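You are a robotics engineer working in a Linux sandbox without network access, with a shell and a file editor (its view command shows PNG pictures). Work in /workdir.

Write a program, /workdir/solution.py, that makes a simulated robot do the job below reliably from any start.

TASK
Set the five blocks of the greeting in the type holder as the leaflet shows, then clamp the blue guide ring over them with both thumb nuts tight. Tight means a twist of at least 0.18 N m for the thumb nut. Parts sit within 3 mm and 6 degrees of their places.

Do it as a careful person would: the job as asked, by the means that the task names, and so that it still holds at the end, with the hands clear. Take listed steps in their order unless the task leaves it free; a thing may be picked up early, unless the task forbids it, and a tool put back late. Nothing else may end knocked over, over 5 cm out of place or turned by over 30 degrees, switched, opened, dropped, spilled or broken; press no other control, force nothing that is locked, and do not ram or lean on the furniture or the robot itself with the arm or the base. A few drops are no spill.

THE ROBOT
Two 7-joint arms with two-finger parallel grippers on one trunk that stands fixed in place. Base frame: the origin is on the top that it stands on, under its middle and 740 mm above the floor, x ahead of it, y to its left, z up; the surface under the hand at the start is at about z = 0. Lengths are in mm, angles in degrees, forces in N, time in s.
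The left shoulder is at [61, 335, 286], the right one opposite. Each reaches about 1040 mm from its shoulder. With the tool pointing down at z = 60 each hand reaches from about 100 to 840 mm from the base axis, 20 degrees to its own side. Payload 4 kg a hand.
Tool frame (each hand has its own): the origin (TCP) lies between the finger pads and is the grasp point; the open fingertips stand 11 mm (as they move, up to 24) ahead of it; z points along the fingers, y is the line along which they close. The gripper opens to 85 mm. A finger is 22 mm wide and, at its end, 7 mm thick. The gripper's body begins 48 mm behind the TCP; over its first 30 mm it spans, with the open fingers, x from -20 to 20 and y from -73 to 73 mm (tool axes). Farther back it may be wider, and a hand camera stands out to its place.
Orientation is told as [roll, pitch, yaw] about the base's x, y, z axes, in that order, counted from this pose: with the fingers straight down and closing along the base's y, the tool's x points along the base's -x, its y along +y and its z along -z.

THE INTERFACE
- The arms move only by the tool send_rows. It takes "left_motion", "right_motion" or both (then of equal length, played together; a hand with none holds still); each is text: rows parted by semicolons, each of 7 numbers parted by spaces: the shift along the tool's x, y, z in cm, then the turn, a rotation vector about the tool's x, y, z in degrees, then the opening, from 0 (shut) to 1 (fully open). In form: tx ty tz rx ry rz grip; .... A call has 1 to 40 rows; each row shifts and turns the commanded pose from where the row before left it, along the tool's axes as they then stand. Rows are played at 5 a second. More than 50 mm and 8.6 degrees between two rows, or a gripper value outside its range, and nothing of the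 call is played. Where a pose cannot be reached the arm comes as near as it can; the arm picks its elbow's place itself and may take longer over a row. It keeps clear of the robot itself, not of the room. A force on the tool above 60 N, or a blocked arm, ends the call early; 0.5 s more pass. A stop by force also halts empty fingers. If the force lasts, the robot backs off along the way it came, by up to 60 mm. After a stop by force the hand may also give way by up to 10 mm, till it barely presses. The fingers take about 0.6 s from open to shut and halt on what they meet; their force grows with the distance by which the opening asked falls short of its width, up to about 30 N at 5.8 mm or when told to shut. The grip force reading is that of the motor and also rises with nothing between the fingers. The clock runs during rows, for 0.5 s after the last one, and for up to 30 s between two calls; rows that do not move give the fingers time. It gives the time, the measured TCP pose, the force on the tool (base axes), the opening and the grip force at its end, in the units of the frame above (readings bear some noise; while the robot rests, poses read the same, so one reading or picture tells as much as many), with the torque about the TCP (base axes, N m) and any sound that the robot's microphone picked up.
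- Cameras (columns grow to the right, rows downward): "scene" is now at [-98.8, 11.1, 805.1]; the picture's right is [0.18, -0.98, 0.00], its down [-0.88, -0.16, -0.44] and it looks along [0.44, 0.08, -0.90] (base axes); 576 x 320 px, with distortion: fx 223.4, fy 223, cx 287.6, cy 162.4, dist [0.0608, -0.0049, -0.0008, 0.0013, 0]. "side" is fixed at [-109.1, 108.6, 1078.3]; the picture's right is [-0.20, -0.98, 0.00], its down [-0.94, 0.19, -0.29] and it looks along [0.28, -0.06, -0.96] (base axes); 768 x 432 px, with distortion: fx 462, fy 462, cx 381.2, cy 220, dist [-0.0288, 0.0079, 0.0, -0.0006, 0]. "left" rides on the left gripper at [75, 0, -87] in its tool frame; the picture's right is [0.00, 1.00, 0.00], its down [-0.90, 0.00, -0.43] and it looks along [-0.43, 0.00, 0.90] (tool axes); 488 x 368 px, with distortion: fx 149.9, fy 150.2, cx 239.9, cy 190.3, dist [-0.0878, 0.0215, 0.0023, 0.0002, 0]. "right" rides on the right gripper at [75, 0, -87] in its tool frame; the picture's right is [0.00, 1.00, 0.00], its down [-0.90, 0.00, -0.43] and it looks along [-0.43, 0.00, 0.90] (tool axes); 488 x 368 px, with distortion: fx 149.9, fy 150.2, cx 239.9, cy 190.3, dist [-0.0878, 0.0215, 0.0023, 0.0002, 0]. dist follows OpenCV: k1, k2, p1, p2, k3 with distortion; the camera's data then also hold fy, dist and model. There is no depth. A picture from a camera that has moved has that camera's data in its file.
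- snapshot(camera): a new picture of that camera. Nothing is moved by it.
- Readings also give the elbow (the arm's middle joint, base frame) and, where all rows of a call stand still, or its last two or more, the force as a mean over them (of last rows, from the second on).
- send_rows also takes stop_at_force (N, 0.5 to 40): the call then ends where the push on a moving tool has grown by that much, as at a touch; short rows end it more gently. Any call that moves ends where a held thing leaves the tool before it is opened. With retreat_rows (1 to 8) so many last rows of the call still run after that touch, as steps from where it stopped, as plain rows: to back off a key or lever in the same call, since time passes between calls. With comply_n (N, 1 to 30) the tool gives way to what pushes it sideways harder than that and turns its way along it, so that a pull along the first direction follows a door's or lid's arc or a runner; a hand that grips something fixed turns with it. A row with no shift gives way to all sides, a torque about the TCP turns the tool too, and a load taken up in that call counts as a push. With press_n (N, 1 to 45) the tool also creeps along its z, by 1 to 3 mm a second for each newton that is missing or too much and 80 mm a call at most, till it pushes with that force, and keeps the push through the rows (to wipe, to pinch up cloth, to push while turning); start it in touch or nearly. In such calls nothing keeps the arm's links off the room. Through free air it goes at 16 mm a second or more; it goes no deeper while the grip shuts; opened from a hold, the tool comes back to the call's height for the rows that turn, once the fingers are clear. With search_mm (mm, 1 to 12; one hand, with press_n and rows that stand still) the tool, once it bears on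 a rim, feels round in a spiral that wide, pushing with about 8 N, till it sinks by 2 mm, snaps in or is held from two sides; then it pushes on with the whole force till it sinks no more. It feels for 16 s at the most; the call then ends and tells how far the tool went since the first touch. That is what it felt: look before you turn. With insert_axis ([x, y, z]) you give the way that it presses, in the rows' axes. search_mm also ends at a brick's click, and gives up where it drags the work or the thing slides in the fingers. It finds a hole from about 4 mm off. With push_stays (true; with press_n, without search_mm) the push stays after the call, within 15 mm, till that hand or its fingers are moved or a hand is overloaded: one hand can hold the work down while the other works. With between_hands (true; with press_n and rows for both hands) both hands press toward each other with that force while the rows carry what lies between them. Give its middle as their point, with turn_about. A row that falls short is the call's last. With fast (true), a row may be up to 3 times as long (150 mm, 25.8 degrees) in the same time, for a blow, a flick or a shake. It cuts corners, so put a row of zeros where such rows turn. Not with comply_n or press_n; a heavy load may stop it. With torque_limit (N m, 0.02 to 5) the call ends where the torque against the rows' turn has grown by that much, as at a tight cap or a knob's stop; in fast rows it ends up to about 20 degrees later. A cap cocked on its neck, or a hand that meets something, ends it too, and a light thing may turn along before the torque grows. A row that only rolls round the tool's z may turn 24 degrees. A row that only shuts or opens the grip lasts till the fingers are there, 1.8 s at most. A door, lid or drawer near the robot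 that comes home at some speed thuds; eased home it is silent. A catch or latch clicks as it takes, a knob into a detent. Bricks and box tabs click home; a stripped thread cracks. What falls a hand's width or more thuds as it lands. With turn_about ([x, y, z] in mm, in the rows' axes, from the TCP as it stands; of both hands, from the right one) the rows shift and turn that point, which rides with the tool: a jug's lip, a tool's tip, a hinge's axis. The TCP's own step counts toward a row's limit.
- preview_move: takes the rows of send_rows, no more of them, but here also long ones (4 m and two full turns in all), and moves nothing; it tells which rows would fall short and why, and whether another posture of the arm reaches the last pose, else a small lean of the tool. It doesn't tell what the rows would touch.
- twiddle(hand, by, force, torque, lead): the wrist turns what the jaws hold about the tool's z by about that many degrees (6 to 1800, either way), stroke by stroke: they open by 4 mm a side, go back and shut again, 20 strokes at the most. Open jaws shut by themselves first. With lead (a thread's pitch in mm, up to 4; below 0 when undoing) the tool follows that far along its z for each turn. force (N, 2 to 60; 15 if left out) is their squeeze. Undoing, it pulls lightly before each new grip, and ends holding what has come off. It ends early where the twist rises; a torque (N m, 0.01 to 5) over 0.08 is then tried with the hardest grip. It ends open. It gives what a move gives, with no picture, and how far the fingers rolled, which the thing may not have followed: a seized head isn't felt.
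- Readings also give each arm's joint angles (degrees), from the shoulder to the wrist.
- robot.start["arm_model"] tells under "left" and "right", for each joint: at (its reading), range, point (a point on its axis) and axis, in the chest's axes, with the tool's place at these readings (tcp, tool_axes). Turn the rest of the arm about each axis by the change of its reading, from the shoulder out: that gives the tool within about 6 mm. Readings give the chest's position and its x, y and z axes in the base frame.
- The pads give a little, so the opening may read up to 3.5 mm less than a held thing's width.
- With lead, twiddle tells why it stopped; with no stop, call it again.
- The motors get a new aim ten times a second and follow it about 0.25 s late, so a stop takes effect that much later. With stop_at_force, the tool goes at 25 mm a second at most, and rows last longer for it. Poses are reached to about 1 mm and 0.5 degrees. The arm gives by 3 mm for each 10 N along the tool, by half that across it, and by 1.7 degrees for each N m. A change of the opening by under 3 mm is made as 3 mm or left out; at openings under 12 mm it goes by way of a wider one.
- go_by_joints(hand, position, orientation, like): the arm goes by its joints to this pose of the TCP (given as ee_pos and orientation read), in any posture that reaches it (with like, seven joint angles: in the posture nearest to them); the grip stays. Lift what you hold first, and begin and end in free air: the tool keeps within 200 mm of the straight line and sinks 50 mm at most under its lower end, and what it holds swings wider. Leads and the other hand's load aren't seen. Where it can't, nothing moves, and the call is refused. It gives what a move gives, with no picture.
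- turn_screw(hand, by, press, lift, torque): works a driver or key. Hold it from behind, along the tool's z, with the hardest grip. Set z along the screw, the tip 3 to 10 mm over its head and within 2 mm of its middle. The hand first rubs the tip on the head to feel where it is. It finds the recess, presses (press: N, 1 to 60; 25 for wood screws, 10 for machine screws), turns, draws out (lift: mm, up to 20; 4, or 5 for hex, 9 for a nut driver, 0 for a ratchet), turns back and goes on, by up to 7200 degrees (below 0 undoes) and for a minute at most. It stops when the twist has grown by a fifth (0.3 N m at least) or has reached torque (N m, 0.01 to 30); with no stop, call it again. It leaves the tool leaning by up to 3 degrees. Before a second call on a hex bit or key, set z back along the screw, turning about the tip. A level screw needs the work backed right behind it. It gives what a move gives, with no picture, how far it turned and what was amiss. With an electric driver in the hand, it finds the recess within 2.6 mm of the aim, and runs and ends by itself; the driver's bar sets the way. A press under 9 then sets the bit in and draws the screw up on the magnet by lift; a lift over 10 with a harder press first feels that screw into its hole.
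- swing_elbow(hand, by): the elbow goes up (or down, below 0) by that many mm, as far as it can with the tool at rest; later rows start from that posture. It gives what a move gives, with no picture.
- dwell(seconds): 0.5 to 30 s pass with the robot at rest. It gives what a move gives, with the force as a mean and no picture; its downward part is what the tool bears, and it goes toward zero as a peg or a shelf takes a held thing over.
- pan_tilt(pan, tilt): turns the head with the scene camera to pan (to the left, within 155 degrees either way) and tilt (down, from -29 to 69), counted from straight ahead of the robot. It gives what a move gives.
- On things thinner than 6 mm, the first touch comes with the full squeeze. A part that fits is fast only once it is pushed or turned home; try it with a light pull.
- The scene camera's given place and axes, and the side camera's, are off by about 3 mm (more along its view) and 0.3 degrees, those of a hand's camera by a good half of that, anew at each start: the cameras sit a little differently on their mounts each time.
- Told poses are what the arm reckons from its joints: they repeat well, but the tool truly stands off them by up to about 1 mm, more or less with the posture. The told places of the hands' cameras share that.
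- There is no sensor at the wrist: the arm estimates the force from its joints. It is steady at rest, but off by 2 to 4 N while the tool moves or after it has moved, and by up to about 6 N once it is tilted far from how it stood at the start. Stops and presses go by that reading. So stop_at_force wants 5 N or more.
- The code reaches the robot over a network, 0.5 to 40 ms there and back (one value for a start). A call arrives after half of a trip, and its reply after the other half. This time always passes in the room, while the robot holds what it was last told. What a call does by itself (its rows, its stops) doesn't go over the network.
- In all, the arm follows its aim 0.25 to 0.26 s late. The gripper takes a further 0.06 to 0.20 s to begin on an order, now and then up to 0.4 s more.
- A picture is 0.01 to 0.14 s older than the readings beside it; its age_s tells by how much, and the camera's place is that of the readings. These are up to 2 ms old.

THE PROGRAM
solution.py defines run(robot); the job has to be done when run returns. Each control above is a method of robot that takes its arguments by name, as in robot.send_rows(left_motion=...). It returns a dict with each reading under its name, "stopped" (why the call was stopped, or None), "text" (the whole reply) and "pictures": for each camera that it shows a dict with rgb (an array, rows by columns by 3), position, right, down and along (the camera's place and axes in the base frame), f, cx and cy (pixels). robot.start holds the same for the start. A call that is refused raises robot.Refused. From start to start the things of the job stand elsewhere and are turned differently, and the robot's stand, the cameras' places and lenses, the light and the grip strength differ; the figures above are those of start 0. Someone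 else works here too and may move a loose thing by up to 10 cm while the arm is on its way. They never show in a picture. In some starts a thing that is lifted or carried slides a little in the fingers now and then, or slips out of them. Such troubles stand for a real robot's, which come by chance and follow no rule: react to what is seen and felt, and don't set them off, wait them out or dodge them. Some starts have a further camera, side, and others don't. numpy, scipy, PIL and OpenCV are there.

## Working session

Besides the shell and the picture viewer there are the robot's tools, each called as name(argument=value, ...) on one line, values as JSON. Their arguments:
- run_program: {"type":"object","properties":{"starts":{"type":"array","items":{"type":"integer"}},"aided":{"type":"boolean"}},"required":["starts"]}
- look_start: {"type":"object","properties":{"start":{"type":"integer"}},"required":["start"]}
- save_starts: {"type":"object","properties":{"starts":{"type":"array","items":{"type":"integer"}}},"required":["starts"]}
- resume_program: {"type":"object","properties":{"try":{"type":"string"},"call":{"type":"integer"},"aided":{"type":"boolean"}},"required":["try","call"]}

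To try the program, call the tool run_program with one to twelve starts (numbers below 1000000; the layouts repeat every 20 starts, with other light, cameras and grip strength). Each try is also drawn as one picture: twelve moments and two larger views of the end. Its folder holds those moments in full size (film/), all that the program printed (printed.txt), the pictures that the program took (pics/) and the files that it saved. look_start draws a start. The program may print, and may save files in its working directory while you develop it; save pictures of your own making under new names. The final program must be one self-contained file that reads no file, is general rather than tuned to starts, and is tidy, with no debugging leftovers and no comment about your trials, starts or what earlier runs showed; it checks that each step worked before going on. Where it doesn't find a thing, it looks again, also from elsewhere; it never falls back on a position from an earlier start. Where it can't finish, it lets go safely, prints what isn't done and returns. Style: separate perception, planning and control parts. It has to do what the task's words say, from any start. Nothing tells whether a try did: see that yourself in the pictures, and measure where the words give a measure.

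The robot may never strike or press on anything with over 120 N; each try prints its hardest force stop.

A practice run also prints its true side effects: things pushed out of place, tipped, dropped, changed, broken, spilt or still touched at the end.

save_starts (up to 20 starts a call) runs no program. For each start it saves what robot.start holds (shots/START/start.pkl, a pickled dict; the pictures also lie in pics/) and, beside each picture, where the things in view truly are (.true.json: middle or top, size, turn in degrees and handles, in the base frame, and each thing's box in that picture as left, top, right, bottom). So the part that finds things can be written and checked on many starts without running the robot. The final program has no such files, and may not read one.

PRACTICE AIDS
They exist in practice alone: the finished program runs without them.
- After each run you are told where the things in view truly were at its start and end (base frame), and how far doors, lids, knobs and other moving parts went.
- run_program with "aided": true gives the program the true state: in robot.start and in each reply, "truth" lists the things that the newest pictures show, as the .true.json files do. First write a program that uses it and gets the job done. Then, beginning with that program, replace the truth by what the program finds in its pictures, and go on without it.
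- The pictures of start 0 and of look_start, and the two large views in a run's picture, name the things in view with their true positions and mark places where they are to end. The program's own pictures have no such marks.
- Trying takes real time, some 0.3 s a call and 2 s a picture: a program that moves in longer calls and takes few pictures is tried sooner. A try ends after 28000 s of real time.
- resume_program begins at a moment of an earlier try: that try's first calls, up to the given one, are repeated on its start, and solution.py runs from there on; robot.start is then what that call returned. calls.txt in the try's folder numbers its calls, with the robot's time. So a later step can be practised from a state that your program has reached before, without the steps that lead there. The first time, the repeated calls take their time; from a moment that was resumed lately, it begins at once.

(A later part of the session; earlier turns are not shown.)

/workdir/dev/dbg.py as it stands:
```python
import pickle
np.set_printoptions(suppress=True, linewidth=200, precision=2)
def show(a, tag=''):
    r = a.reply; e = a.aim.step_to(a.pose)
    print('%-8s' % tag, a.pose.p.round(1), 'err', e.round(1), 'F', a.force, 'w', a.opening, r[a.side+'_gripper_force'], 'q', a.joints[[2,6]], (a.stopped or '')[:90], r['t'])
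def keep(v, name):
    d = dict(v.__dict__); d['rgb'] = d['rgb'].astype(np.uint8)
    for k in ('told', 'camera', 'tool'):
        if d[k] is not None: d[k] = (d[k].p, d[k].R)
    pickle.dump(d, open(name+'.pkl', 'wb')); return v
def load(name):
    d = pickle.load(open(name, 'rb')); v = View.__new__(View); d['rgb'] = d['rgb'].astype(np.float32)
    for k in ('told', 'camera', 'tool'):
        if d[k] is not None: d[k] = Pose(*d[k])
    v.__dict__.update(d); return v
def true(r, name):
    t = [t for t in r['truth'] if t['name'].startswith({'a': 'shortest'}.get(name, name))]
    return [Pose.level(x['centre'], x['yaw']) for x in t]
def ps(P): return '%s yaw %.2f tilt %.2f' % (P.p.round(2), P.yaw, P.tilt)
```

View /workdir/dev/v.png

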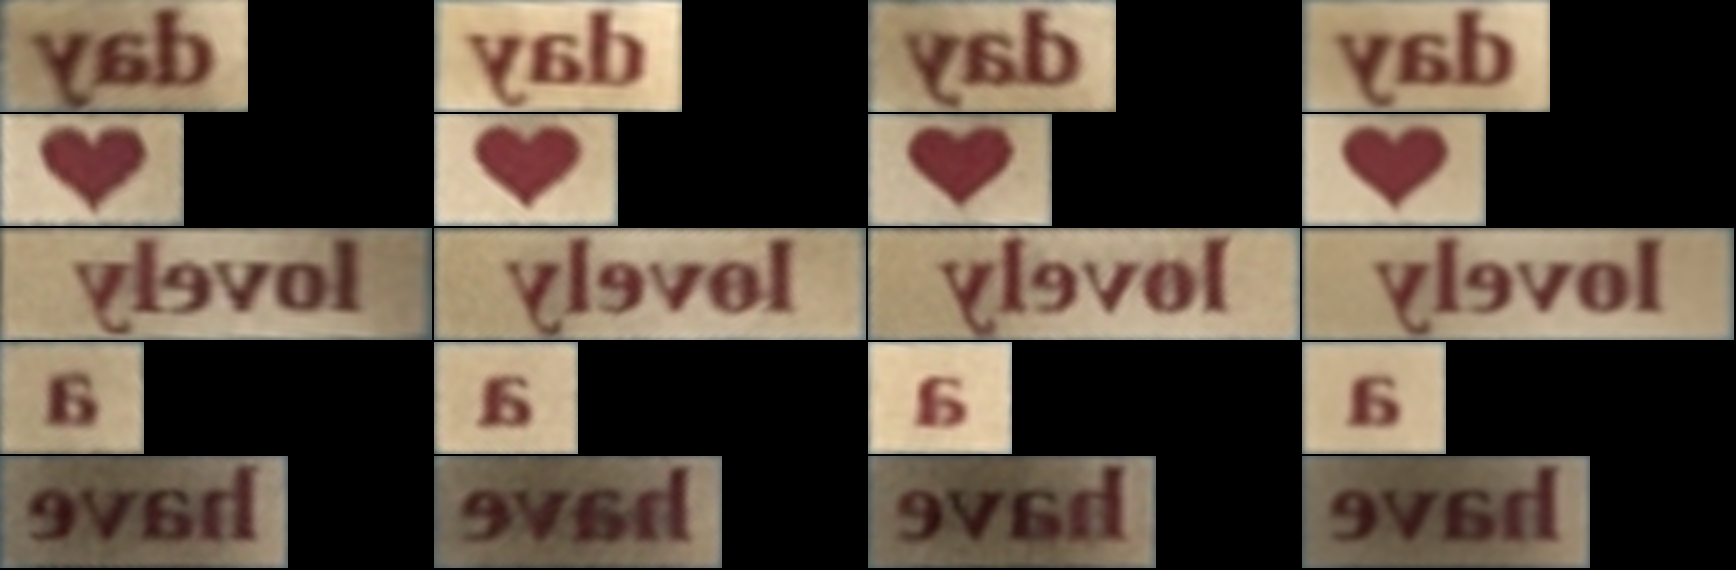

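```bash
cd /workdir; ls -la . src dev runs; cat build.sh; cat src/a_base.py
```

```text
.:
total 72
drwxr-xr-x  9 agent agent  4096 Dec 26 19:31 .
drwxr-xr-x 22 root  root   4096 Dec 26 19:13 ..
drwxr-xr-x  2 agent agent  4096 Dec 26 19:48 __pycache__
-rwxr-xr-x  1 agent agent   238 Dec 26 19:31 build.sh
drwxr-xr-x  2 agent agent  4096 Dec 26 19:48 dev
drwxr-xr-x  2 agent agent  4096 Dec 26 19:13 pics
drwxr-xr-x  8 agent agent  4096 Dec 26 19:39 runs
drwxr-xr-x 22 agent agent  4096 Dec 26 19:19 shots
-rw-r--r--  1 agent agent 32066 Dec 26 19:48 solution.py
drwxr-xr-x  2 agent agent  4096 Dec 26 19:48 src
drwxr-xr-x  3 agent agent  4096 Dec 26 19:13 start0

dev:
total 8104
drwxr-xr-x 2 agent agent    4096 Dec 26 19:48 .
drwxr-xr-x 9 agent agent    4096 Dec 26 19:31 ..
-rw-r--r-- 1 agent agent    1029 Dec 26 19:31 dbg.py
-rw-r--r-- 1 agent agent    3464 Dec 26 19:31 exp3.py
-rw-r--r-- 1 agent agent    1350 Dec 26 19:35 exp4.py
-rw-r--r-- 1 agent agent    3540 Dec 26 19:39 exp5.py
-rw-r--r-- 1 agent agent    1003 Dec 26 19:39 expc.py
-rw-r--r-- 1 agent agent 1307198 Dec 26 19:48 faces.pkl
-rw-r--r-- 1 agent agent    4113 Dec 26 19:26 geo.py
-rw-r--r-- 1 agent agent    1356 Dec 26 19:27 geo2.py
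-rw-r--r-- 1 agent agent    2651 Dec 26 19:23 lib0.py
-rw-r--r-- 1 agent agent 2776784 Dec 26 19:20 scenes0.png
-rw-r--r-- 1 agent agent 2819296 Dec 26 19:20 scenes1.png
-rw-r--r-- 1 agent agent   27523 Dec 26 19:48 sol.py
-rw-r--r-- 1 agent agent     589 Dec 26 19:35 t1.py
-rw-r--r-- 1 agent agent     740 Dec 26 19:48 t2.py
-rw-r--r-- 1 agent agent     535 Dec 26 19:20 tab.py
-rw-r--r-- 1 agent agent     324 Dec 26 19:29 truth.py
-rw-r--r-- 1 agent agent  701940 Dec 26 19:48 v.png
-rw-r--r-- 1 agent agent  589345 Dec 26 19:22 v2.png
-rw-r--r-- 1 agent agent    1236 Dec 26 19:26 vis.py

runs:
total 32
drwxr-xr-x 8 agent agent 4096 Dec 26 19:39 .
drwxr-xr-x 9 agent agent 4096 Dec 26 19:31 ..
drwxr-xr-x 3 agent agent 4096 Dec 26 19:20 002_start1
drwxr-xr-x 4 agent agent 4096 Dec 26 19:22 003_start0
drwxr-xr-x 4 agent agent 4096 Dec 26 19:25 004_start0
drwxr-xr-x 4 agent agent 4096 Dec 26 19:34 005_start0
drwxr-xr-x 4 agent agent 4096 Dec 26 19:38 006_start0
drwxr-xr-x 4 agent agent 4096 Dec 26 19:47 007_start0

src:
total 44
drwxr-xr-x 2 agent agent  4096 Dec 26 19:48 .
drwxr-xr-x 9 agent agent  4096 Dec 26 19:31 ..
-rw-r--r-- 1 agent agent  3911 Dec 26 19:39 a_base.py
-rw-r--r-- 1 agent agent 12594 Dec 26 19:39 b_view.py
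-rw-r--r-- 1 agent agent  5293 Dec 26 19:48 c_block.py
-rw-r--r-- 1 agent agent  4696 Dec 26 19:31 e_arm.py
#!/bin/bash
# usage: build.sh [experiment file]
if [ -n "$1" ]; then cat src/[a-y]_*.py dev/dbg.py "$@" > solution.py; else cat src/[a-z]_*.py > solution.py; fi
cat src/[a-y]_*.py dev/dbg.py > dev/sol.py
python3 -m py_compile solution.py
"""Set a greeting in a type holder, lay the guide ring over it and screw down both thumb nuts.

The file has four parts: what is known of the things and the robot, perception, planning and
control. Lengths are in mm, angles in degrees, forces in N; places are in the base frame.
"""
import itertools
from dataclasses import dataclass, field

import cv2
import numpy as np
from scipy import ndimage
from scipy.optimize import least_squares
from scipy.spatial.transform import Rotation
from scipy.special import ndtr

# ======================================================================================
# The things and the robot
# ======================================================================================

PLATE = (156.0, 92.0)           # the holder's plate; its long side is the holder's x
PLATE_TOP = 14.0
POCKET_FLOOR = 6.0
STUD_X, STUD_TOP = 60.0, 44.0
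COLLAR_RADIUS, COLLAR_TOP = 12.0, 24.0

BLOCK_WIDTH, BLOCK_HEIGHT = 14.0, 23.0
BLOCK_LENGTH = {"a": 18.0, "have": 36.0, "heart": 23.0, "day": 31.0, "lovely": 54.0}

RING_OUTER, RING_INNER, RING_THICK = 45.0, 35.0, 6.0
TAB_END, TAB_WIDTH, HOLE_RADIUS = 74.0, 28.0, 3.2
REST_TOP = 12.0

NUT_RADIUS, NUT_HEIGHT, NUT_BORE = 13.0, 15.0, 2.7

ARM_AXIS = {"left": np.array([60.0, 330.0]), "right": np.array([60.0, -330.0])}
SHOULDER_Z, WRIST_TO_TCP = 286.0, 309.5
FULL_OPENING = 85.0
CAMERA_AT = np.array([75.0, 0.0, -87.0])
TOOL_DOWN = np.diag([-1.0, 1.0, -1.0])
UP = np.array([0.0, 0.0, 1.0])


def wrap(angle, period=360.0):
    return (angle + period / 2) % period - period / 2


def heading(angle):
    return np.array([np.cos(np.radians(angle)), np.sin(np.radians(angle)), 0.0])


def bearing(vector):
    return float(np.degrees(np.arctan2(vector[1], vector[0])))


def turn(vector):
    """Rotation matrix of a rotation vector."""
    return cv2.Rodrigues(np.radians(np.asarray(vector, float)))[0]


def turn_vector(matrix):
    return Rotation.from_matrix(matrix).as_rotvec(degrees=True)


def apart(a, b):
    """Distance of two points as seen from above."""
    return float(np.hypot(a[0] - b[0], a[1] - b[1]))


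class Pose:
    """A rigid placement: origin p, and axes as the columns of R."""

    def __init__(self, p=(0.0, 0.0, 0.0), R=None):
        self.p = np.array(p, float)
        self.R = np.eye(3) if R is None else np.array(R, float)

    @staticmethod
    def level(p, yaw):
        return Pose(p, turn(UP * yaw))

    @staticmethod
    def tool(p, yaw, lean=(0.0, 0.0, 0.0)):
        """A tool that points down, then leans by a level rotation vector."""
        return Pose(p, turn(lean) @ turn(UP * yaw) @ TOOL_DOWN)

    def __matmul__(self, other):
        return Pose(self.p + self.R @ other.p, self.R @ other.R)

    def __call__(self, points):
        return np.asarray(points, float) @ self.R.T + self.p

    def inverse(self):
        return Pose(-self.R.T @ self.p, self.R.T)

    def shifted(self, by):
        return Pose(self.p + by, self.R)

    def nudged(self, step):
        """Shifted by step[:3] and turned about the own origin by step[3:], in the parent's axes."""
        return Pose(self.p + step[:3], turn(step[3:]) @ self.R)

    def step_to(self, other):
        return np.r_[other.p - self.p, turn_vector(other.R @ self.R.T)]

    @property
    def yaw(self):
        return bearing(self.R[:, 0])

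    @property
    def tilt(self):
        return float(np.degrees(np.arccos(np.clip(self.R[2, 2], -1, 1))))

    def yaw_and_lean(self):
        """The arguments that Pose.tool makes this orientation from."""
        axis = np.cross(-UP, self.R[:, 2])
        size = np.linalg.norm(axis)
        lean = axis / max(size, 1e-9) * np.degrees(np.arctan2(size, -self.R[2, 2]))
        return bearing((turn(-lean) @ self.R @ TOOL_DOWN)[:, 0]), lean


def finger_reach(opening):
    """How far the fingertips stand ahead of the TCP."""
    return -32.6 + np.sqrt(57.0 ** 2 - (opening / 2 - 5.8) ** 2)
```

```bash
cd /workdir; cat src/b_view.py
```

```text
# ======================================================================================
# Perception: pictures, and fitting the edges of a known shape to them
# ======================================================================================

class View:
    """A picture with its camera. For a hand's camera it also holds the tool's pose."""

    def __init__(self, picture, tool=None, opening=None):
        self.rgb = np.asarray(picture["rgb"], np.float32)
        self.told = Pose(picture["position"], np.array([picture[k] for k in ("right", "down", "along")]).T)
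        self.camera = self.told
        self.focal = np.array([picture["f"], picture.get("fy", picture["f"])], float)
        self.middle = np.array([picture["cx"], picture["cy"]], float)
        self.dist = np.array(picture.get("dist", np.zeros(5)), float)
        self.tool, self.opening = tool, opening

    def remount(self, mount):
        """Apply a correction of the camera's place on the hand (shift and turn in the tool's axes)."""
        self.camera = self.told.nudged(np.r_[self.tool.R @ mount[:3], self.tool.R @ mount[3:]])
        return self

    def project(self, points):
        q = (np.asarray(points, float) - self.camera.p) @ self.camera.R
        depth = np.maximum(q[..., 2], 1e-3)
        x, y = np.clip(q[..., 0] / depth, -4, 4), np.clip(q[..., 1] / depth, -4, 4)
        k1, k2, p1, p2, k3 = self.dist
        r = x * x + y * y
        gain = 1 + r * (k1 + r * (k2 + r * k3))
        bent = [x * gain + 2 * p1 * x * y + p2 * (r + 2 * x * x), y * gain + p1 * (r + 2 * y * y) + 2 * p2 * x * y]
        return np.stack(bent, -1) * self.focal + self.middle

    def rays(self, pixels):
        pixels = np.asarray(pixels, float)
        flat = ((pixels - self.middle) / self.focal).reshape(-1, 1, 2)
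        xy = cv2.undistortPointsIter(flat, np.eye(3), self.dist, None, None, (cv2.TERM_CRITERIA_COUNT, 20, 0))
        xy = xy.reshape(pixels.shape)
        return np.concatenate([xy, np.ones_like(xy[..., :1])], -1) @ self.camera.R.T

    def on_level(self, pixels, z):
        rays = self.rays(pixels)
        return self.camera.p + rays * ((z - self.camera.p[2]) / np.minimum(rays[..., 2:], -1e-6))

    def sample(self, pixels):
        pixels = np.asarray(pixels, np.float32)
        return cv2.remap(self.rgb, pixels[..., 0], pixels[..., 1], cv2.INTER_CUBIC, borderMode=cv2.BORDER_REPLICATE)

    def within(self, pixels, border=2):
        size = np.array(self.rgb.shape[1::-1]) - 1
        return np.all((pixels >= border) & (pixels <= size - border), -1)

    def sees(self, points, margin=2.0):
        """Which points lie in the picture and are not hidden by the camera's own gripper."""
        points = np.asarray(points, float)
        seen = self.within(self.project(points))
        if self.tool is not None:
            seen &= ~self.behind_gripper(points, margin)
        return seen

    def behind_gripper(self, points, margin):
        to_tool = self.tool.inverse()
        eye, local = to_tool(self.camera.p), to_tool(points)
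        hidden = np.zeros(local.shape[:-1], bool)
        for low, high in gripper_boxes(self.opening):
            hidden |= crosses_box(eye, local, low - margin, high + margin)
        return hidden


def gripper_boxes(opening):
    """Boxes in the tool's frame that hold the fingers, their links and the gripper's body."""
    half, tip = opening / 2, finger_reach(opening)
    boxes = [([-38, -45, -150], [38, 45, -72]), ([-20, -40, -72], [20, 40, -46])]
    for low, high in (([-11, half, tip - 38], [11, half + 7.5, tip]),
                      ([-14, half + 1, tip - 52], [14, half + 30, tip - 36]),
                      ([-20, min(half, 12), -80], [20, max(half + 31, 52), tip - 48])):
        boxes += [(low, high), ([low[0], -high[1], low[2]], [high[0], -low[1], high[2]])]
    return [(np.array(low, float), np.array(high, float)) for low, high in boxes]


def crosses_box(eye, points, low, high):
    """Whether the lines from the eye to the points pass through an axis-parallel box."""
    way = points - eye
    way = np.where(np.abs(way) < 1e-9, 1e-9, way)
    a, b = (low - eye) / way, (high - eye) / way
    enter, leave = np.minimum(a, b).max(-1), np.maximum(a, b).min(-1)
    return (enter < leave) & (enter < 1) & (leave > 0)


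@dataclass
class Edges:
    """Points on a shape's level edges with their outward normals, and the mix of red, green and
    blue that is higher inside the edge than outside."""
    points: np.ndarray
    normals: np.ndarray
    mix: np.ndarray

    @staticmethod
    def line(a, b, normal, mix, spacing=3.0):
        count = max(2, int(np.linalg.norm(np.subtract(b, a)) / spacing) + 1)
        return Edges(np.linspace(a, b, count), np.tile(np.array(normal, float), (count, 1)), np.tile(mix, (count, 1)))

    @staticmethod
    def circle(centre, radius, mix, spacing=2.5):
        """A negative radius makes a hole."""
        count = max(12, int(2 * np.pi * abs(radius) / spacing))
        out = np.array([heading(a) for a in np.arange(count) * 360.0 / count])
        return Edges(centre + abs(radius) * out, np.sign(radius) * out, np.tile(mix, (count, 1)))

    @staticmethod
    def rectangle(length, width, z, mix, corner, spacing=3.0):
        a, b = length / 2, width / 2
        sides = []
        for s in (1, -1):
            sides.append(Edges.line((corner - a, s * b, z), (a - corner, s * b, z), (0, s, 0), mix, spacing))
            sides.append(Edges.line((s * a, corner - b, z), (s * a, b - corner, z), (s, 0, 0), mix, spacing))
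        return Edges.join(sides)

    @staticmethod
    def join(parts):
        return Edges(*(np.vstack([getattr(e, k) for e in parts]) for k in ("points", "normals", "mix")))

    def only(self, keep):
        return Edges(self.points[keep], self.normals[keep], self.mix[keep])

    def facing(self, eye):
        """Tangent of the angle at which the eye looks onto the wall under each edge point."""
        sight = eye - self.points
        return (sight * self.normals).sum(1) / np.maximum(sight[:, 2], 1.0)


@dataclass
class EdgeHits:
    """Where the points of a shape's edges were found in a view."""
    view: View
    points: np.ndarray
    pixels: np.ndarray
    normals: np.ndarray
    weights: np.ndarray
    sought: int

    def misses(self, pose):
        return ((self.view.project(pose(self.points)) - self.pixels) * self.normals).sum(1)


def find_edges(view, shape, pose, reach):
    """Search up to `reach` pixels across each visible edge point for the strongest fitting step."""
    edges = shape(pose.inverse()(view.camera.p))
    edges = edges.only(view.sees(pose(edges.points)))
    if len(edges.points) == 0:
        return EdgeHits(view, edges.points, np.zeros((0, 2)), np.zeros((0, 2)), np.zeros(0), 0)
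    at = view.project(pose(edges.points))
    along = view.project(pose(edges.points + 0.1 * np.cross(UP, edges.normals))) - at
    along /= np.linalg.norm(along, axis=1, keepdims=True) + 1e-12
    across = along[:, ::-1] * [1, -1]
    outward = view.project(pose(edges.points + 0.1 * edges.normals)) - at
    across *= np.sign((across * outward).sum(1, keepdims=True))
    step, pad = 0.25, 8
    offsets = np.arange(-round(reach / step) - pad, round(reach / step) + pad + 1) * step
    line = at[:, None] + across[:, None] * offsets[:, None]
    colour = np.mean([view.sample(line + k * along[:, None]) for k in (-1, 0, 1)], 0)
    profile = np.einsum("nkc,nc->nk", colour, edges.mix)
    fall = -ndimage.gaussian_filter1d(profile, 0.55 / step, axis=1, order=1)[:, pad:-pad] / step
    offsets = offsets[pad:-pad]
    peak = np.argmax(fall * (1 - 0.4 * (offsets / reach) ** 2), 1)
    rows = np.arange(len(peak))
    for _ in range(3):
        peak = np.clip(peak, 1, len(offsets) - 2)
        before, here, after = (fall[rows, peak + k] for k in (-1, 0, 1))
        peak = peak + (after > here) - (before > here)
    peak = np.clip(peak, 1, len(offsets) - 2)
    before, here, after = (fall[rows, peak + k] for k in (-1, 0, 1))
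    good = (here >= before) & (here >= after) & (here > 2.5)
    offset = offsets[peak] + step * 0.5 * (after - before) / np.maximum(2 * here - before - after, 1e-6)
    pixels = at + across * offset[:, None]
    return EdgeHits(view, edges.points[good], pixels[good], across[good], np.minimum(here[good] / 8, 1), len(at))


def solve(residuals, size, steps=4):
    """Robust Gauss-Newton from zero. `residuals` gives (data, prior) in units of their scatter."""
    x = np.zeros(size)
    for _ in range(steps):
        data, prior = residuals(x)
        now = np.r_[data, prior]
        slopes = np.array([np.r_[residuals(x + 0.01 * e)] - now for e in np.eye(size)]).T / 0.01
        weight = np.r_[1 / np.sqrt(1 + (data / 1.5) ** 2), np.ones(len(prior))]
        x = x - np.linalg.lstsq(slopes * weight[:, None], now * weight, rcond=None)[0]
    return x


ON_TABLE = np.array([30.0, 30.0, 0.3, 0.05, 0.05, 30.0])     # how freely a fit may shift and turn a thing
EDGE_SCATTER = 0.3                                            # pixels


@dataclass
class Fit:
    pose: Pose
    share: float        # of the visible edge points, those that lie where the pose puts them
    count: int


def fit_edges(views, shape, pose, freedom=ON_TABLE, reaches=(6, 3, 1.5, 1.5)):
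    start = pose
    for reach in reaches:
        hits = [find_edges(view, shape, pose, reach) for view in views]
        scatter = max(EDGE_SCATTER, reach / 5)

        def residuals(x):
            moved = pose.nudged(x)
            return np.concatenate([h.misses(moved) * h.weights for h in hits]) / scatter, start.step_to(moved) / freedom

        pose = pose.nudged(solve(residuals, 6))
    close = sum(int((np.abs(h.misses(pose)) < 0.7).sum()) for h in hits)
    return Fit(pose, close / max(1, sum(h.sought for h in hits)), close)


def fit_mount(views, shape, pose):
    """Find how the camera really sits on the hand, from views of one thing with the hand turned differently."""
    mount, start = np.zeros(6), pose
    freedom = np.array([30.0, 30.0, 0.3, 0.05, 0.05, 30.0])
    mount_freedom = np.array([2.0, 2.0, 2.0, 0.15, 0.15, 0.05])
    for reach in (6, 3, 1.5, 1.5):
        hits = [find_edges(view.remount(mount), shape, pose, reach) for view in views]
        scatter = max(EDGE_SCATTER, reach / 5)

        def residuals(x):
            moved = pose.nudged(x[:6])
            for view in views:
                view.remount(mount + x[6:])
            return (np.concatenate([h.misses(moved) * h.weights for h in hits]) / scatter,
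                    np.r_[start.step_to(moved) / freedom, (mount + x[6:]) / mount_freedom])

        x = solve(residuals, 12)
        pose, mount = pose.nudged(x[:6]), mount + x[6:]
    for view in views:
        view.remount(mount)
    return mount, fit_edges(views, shape, pose, reaches=(1.5,))


NOT_TEAL = np.array([1.0, -0.8, -0.2])
BRIGHT = np.array([0.34, 0.33, 0.33])
BLUE = np.array([-0.3, -0.7, 1.0])
WOOD = np.array([1.0, 0.0, -0.8])
BRASS = np.array([0.7, 0.3, -1.0])


def holder_shape(eye):
    rim = Edges.rectangle(*PLATE, PLATE_TOP, NOT_TEAL, 9.0)
    rim = rim.only(rim.facing(eye) < 0.02)
    parts = []
    for s in (1, -1):
        collar = np.array([s * STUD_X, 0.0, COLLAR_TOP])
        over = rim.points + (eye - rim.points) * (COLLAR_TOP - PLATE_TOP) / (eye[2] - PLATE_TOP)
        rim = rim.only(np.linalg.norm(over - collar, axis=1) > COLLAR_RADIUS + 3)
        parts.append(Edges.circle(collar, COLLAR_RADIUS, BRIGHT, 2.0))
    return Edges.join([rim] + parts)


def ring_shape(eye):
    """The ring's origin is in its upper face."""
    outer = Edges.circle(np.zeros(3), RING_OUTER, BLUE)
    parts = [outer.only(np.abs(outer.points[:, 1]) > TAB_WIDTH / 2 + 3), Edges.circle(np.zeros(3), -RING_INNER, BLUE)]
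    for s in (1, -1):
        parts.append(Edges.line((s * TAB_END, -8, 0), (s * TAB_END, 8, 0), (s, 0, 0), BLUE, 2.0))
        for y in (TAB_WIDTH / 2, -TAB_WIDTH / 2):
            parts.append(Edges.line((s * 47, y, 0), (s * 68, y, 0), (0, np.sign(y), 0), BLUE, 2.0))
    edges = Edges.join(parts)
    holes = [Edges.circle(np.array([s * STUD_X, 0.0, 0.0]), -HOLE_RADIUS, BLUE, 1.3) for s in (1, -1)]
    return Edges.join([edges.only(edges.facing(eye) < 0.02)] + holes)


def nut_shape(eye):
    """The nut's origin is in its upper face."""
    top = Edges.circle(np.zeros(3), NUT_RADIUS, BRASS, 1.5)
    foot = Edges.circle(-UP * NUT_HEIGHT, NUT_RADIUS, BRASS, 1.5)
    return Edges.join([top.only(top.facing(eye) < 0.0), foot.only(foot.facing(eye) > 0.1),
                       Edges.circle(np.zeros(3), -NUT_BORE, BRASS, 0.8)])
```

```bash
cd /workdir; cat src/c_block.py src/e_arm.py
```

```text
# ======================================================================================
# Perception: type blocks, by drawing a block and comparing the drawing with the picture
# ======================================================================================

GLYPH_STEP = 0.5
GLYPH_SHADES = " .+#"
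GLYPHS = {}


def glyph(name, blur):
    """Ink cover of a block's face, blurred by so many mm."""
    rows = GLYPHS.get(name, " ").strip("\n").split("\n")
    ink = np.array([[GLYPH_SHADES.index(c) for c in row.strip("|")] for row in rows], np.float32) / 3
    return ndimage.gaussian_filter(np.pad(ink, 8), blur / GLYPH_STEP)


def block_half(name):
    return np.array([BLOCK_LENGTH[name], BLOCK_WIDTH, BLOCK_HEIGHT]) / 2


CORNER_SIGNS = np.array(list(itertools.product((-1.0, 1.0), repeat=3)))
FACES = [(axis, sign) for axis in range(3) for sign in (1, -1)]
PIXEL_BLUR = 0.75


class BlockPatch:
    """The pixels round a block, in two colour channels in which the ground behind it is blank."""

    def __init__(self, view, name, pose, border=4):
        self.view, self.name, self.half = view, name, block_half(name)
        corners = view.project(pose(CORNER_SIGNS * self.half))
        low, high = np.floor(corners.min(0)) - border, np.ceil(corners.max(0)) + border
        pixels = np.stack(np.meshgrid(np.arange(low[0], high[0] + 1), np.arange(low[1], high[1] + 1)), -1).reshape(-1, 2)
        hull = cv2.convexHull(corners.astype(np.float32))
        depth = np.array([cv2.pointPolygonTest(hull, p, True) for p in pixels.tolist()])
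        keep = (depth > -border) & view.within(pixels, 0)
        pixels, depth = pixels[keep], depth[keep]
        self.rays = view.rays(pixels)
        self.flat = (self.rays @ view.camera.R)[:, :2] * view.focal[0]
        colour = view.rgb[pixels[:, 1].astype(int), pixels[:, 0].astype(int)]
        ground = np.median(colour[depth < -2], 0) if (depth < -2).any() else np.ones(3)
        basis = np.linalg.qr(np.c_[ground + 1.0, [1.0, 0.0, 0.0], [0.0, 1.0, 0.0]])[0][:, 1:]
        self.values = colour @ basis
        self.weights = np.ones(len(pixels))
        distance = (pose.p - view.camera.p) @ view.camera.R[:, 2]
        self.ink = glyph(name, 0.6 * PIXEL_BLUR * distance / view.focal[0])

    def face_cover(self, pose, axis, sign):
        a, b = [k for k in range(3) if k != axis]
        corners = np.zeros((4, 3))
        corners[:, axis], corners[:, a], corners[:, b] = sign, [-1, 1, 1, -1], [-1, -1, 1, 1]
        q = (pose(corners * self.half) - self.view.camera.p) @ self.view.camera.R
        q = q[:, :2] / q[:, 2:] * self.view.focal[0]
        sides = np.roll(q, -1, 0) - q
        inward = sides[:, ::-1] * [-1, 1] / (np.linalg.norm(sides, axis=1, keepdims=True) + 1e-9)
        inward *= np.sign(inward[0] @ (q[2] - q[0]))
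        inside = ndtr((self.flat @ inward.T - (q * inward).sum(1)) / PIXEL_BLUR)
        return np.maximum(inside[:, 0] + inside[:, 2] - 1, 0) * np.maximum(inside[:, 1] + inside[:, 3] - 1, 0)

    def layers(self, pose):
        """The drawing as a sum of layers whose colours are left open: a few shades on each face, and the ink."""
        eye, rays = pose.inverse()(self.view.camera.p), self.rays @ pose.R
        layers = []
        for axis, sign in FACES:
            if sign * eye[axis] <= self.half[axis]:
                continue
            cover = self.face_cover(pose, axis, sign)
            towards = np.minimum(sign * rays[:, axis], -1e-3) * sign
            spot = eye + rays * ((sign * self.half[axis] - eye[axis]) / towards)[:, None]
            long_axis = 2 if axis == 0 else 0
            shades = 4 if (axis, sign) == (2, 1) else 2
            place = np.clip((spot[:, long_axis] / self.half[long_axis] + 1) / 2, 0, 1) * (shades - 1)
            hats = np.maximum(1 - np.abs(place - np.arange(shades)[:, None]), 0)
            layers += list(cover * hats)
            if (axis, sign) == (2, 1):
                middle = (np.array(self.ink.shape) - 1) / 2
                ink = ndimage.map_coordinates(self.ink, [middle[0] - spot[:, 1] / GLYPH_STEP, middle[1] + spot[:, 0] / GLYPH_STEP], order=1)
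                layers.append(cover * ink)
        return np.array(layers).T

    def residuals(self, pose):
        layers = self.layers(pose) * self.weights[:, None]
        values = self.values * self.weights[:, None]
        colours = np.linalg.solve(layers.T @ layers + 1e-2 * np.eye(layers.shape[1]), layers.T @ values)
        return values - layers @ colours

    def misfit(self, pose):
        """What the drawing leaves unexplained, as a share of what is there."""
        return float(np.sqrt((self.residuals(pose) ** 2).sum() / max(((self.values * self.weights[:, None]) ** 2).sum(), 1.0)))


def fit_block(view, name, pose, freedom=ON_TABLE, rounds=2):
    """Refine a block's pose; gives the pose and the misfit."""
    start = pose
    for _ in range(rounds):
        patch = BlockPatch(view, name, pose)
        if len(patch.values) < 40:
            return pose, 1.0
        scatter = 0.15 * np.sqrt((patch.values ** 2).mean()) + 2.0
        pose = pose.nudged(solve(lambda x: (patch.residuals(pose.nudged(x)).ravel() / scatter,
                                            start.step_to(pose.nudged(x)) / freedom), 6))
    return pose, patch.misfit(pose)


# ======================================================================================
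# Control: one arm
# ======================================================================================

def azimuth(side, p):
    return bearing(p[:2] - ARM_AXIS[side])


def wrist_turn(side, p, yaw):
    """Roughly the last joint's angle: zero with the camera on the side away from the arm's foot."""
    return wrap(yaw + 180.0 - azimuth(side, p))


class Arm:
    """Moves one hand and keeps track of the pose that it is told (aim) and has (pose)."""

    def __init__(self, robot, side):
        self.robot, self.side = robot, side
        self.mount = np.zeros(6)
        self.read(robot.start)
        self.aim = self.pose
        self.asked_opening = min(self.opening, FULL_OPENING)
        picture = View(robot.start["pictures"][side])
        self.camera_to_tool = picture.told.inverse() @ self.pose

    def read(self, reply):
        self.reply = reply
        angles = reply[self.side + "_orientation"]
        self.pose = Pose(reply[self.side + "_ee_pos"], Rotation.from_euler("xyz", angles, degrees=True).as_matrix() @ TOOL_DOWN)
        self.opening = float(reply[self.side + "_grip_width"])
        self.force = np.array(reply[self.side + "_wrist_force"], float)
        self.joints = np.array(reply[self.side + "_joint angles"], float)
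        self.stopped = reply["stopped"]

    def look(self):
        picture = self.robot.snapshot(camera=self.side)["pictures"][self.side]
        view = View(picture, opening=self.opening)
        view.tool = view.told @ self.camera_to_tool
        return view.remount(self.mount)

    def follow(self, poses, rest=0, **options):
        """Go through the poses, one row each. Tells whether the last was reached without a stop."""
        poses = list(poses) + [poses[-1]] * rest
        for first in range(0, len(poses), 40):
            rows, begin = [], self.aim
            for pose in poses[first:first + 40]:
                step = self.aim.inverse() @ pose
                rows.append(" ".join(f"{v:.4f}" for v in (*step.p / 10, *turn_vector(step.R), self.asked_opening / FULL_OPENING)))
                self.aim = pose
            self.read(self.robot.send_rows(**{self.side + "_motion": ";".join(rows)}, **options))
            miss = self.aim.step_to(self.pose)
            if self.stopped and "on the row's line" in self.stopped and apart(begin.p, self.aim.p) < 0.01:
                self.aim = self.aim.shifted(UP * miss[2])
                return False
            if self.stopped or np.linalg.norm(miss[:3]) > 6 or np.linalg.norm(miss[3:]) > 3:
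                self.aim = self.pose
                return False
        return True

    def line(self, goal, step=30.0, angle=7.0, **options):
        way = self.aim.step_to(goal)
        count = max(1, int(np.ceil(max(np.linalg.norm(way[:3]) / step, np.linalg.norm(way[3:]) / angle))))
        return self.follow([self.aim.nudged(way * (i + 1) / count) for i in range(count)], **options)

    def shift(self, by, step=30.0, **options):
        return self.line(self.aim.shifted(by), step, **options)

    def grip(self, opening, rest=1):
        self.asked_opening = float(np.clip(opening, 0, FULL_OPENING))
        self.follow([self.aim], rest=rest)

    def wrist_now(self):
        """The wrist turn of the aim, counted on from the last joint's real angle."""
        joint = self.joints[6] * (1 if self.side == "right" else -1)
        return joint + wrap(wrist_turn(self.side, self.aim.p, self.aim.yaw_and_lean()[0]) - joint)

    def swing(self, goal, **options):
        return self.follow(swing_path(self.side, self.aim, goal, self.wrist_now()), **options)


def swing_path(side, start, goal, wrist=None, step=35.0, angle=7.5):
    """Poses along an arc round the arm's foot on which the wrist never passes its stop."""
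    ends = []
    for pose in (start, goal):
        yaw, lean = pose.yaw_and_lean()
        ends.append(np.r_[apart(pose.p, ARM_AXIS[side]), azimuth(side, pose.p), pose.p[2], wrist_turn(side, pose.p, yaw), lean])
    if wrist is not None:
        ends[0][3] = wrist
    change = ends[1] - ends[0]
    length = np.linalg.norm([change[0], change[2], np.radians(change[1]) * max(ends[0][0], ends[1][0])])
    turning = max(abs(change[1] + change[3]) + np.linalg.norm(change[4:]), abs(change[1]), abs(change[3]))
    count = max(1, int(np.ceil(max(length / step, turning / angle))))
    poses = []
    for radius, angle_there, z, wrist_there, *lean in np.linspace(*ends, count + 1)[1:]:
        place = np.r_[ARM_AXIS[side], z] + radius * heading(angle_there)
        poses.append(Pose.tool(place, wrist_there + angle_there - 180.0, lean))
    return poses
```

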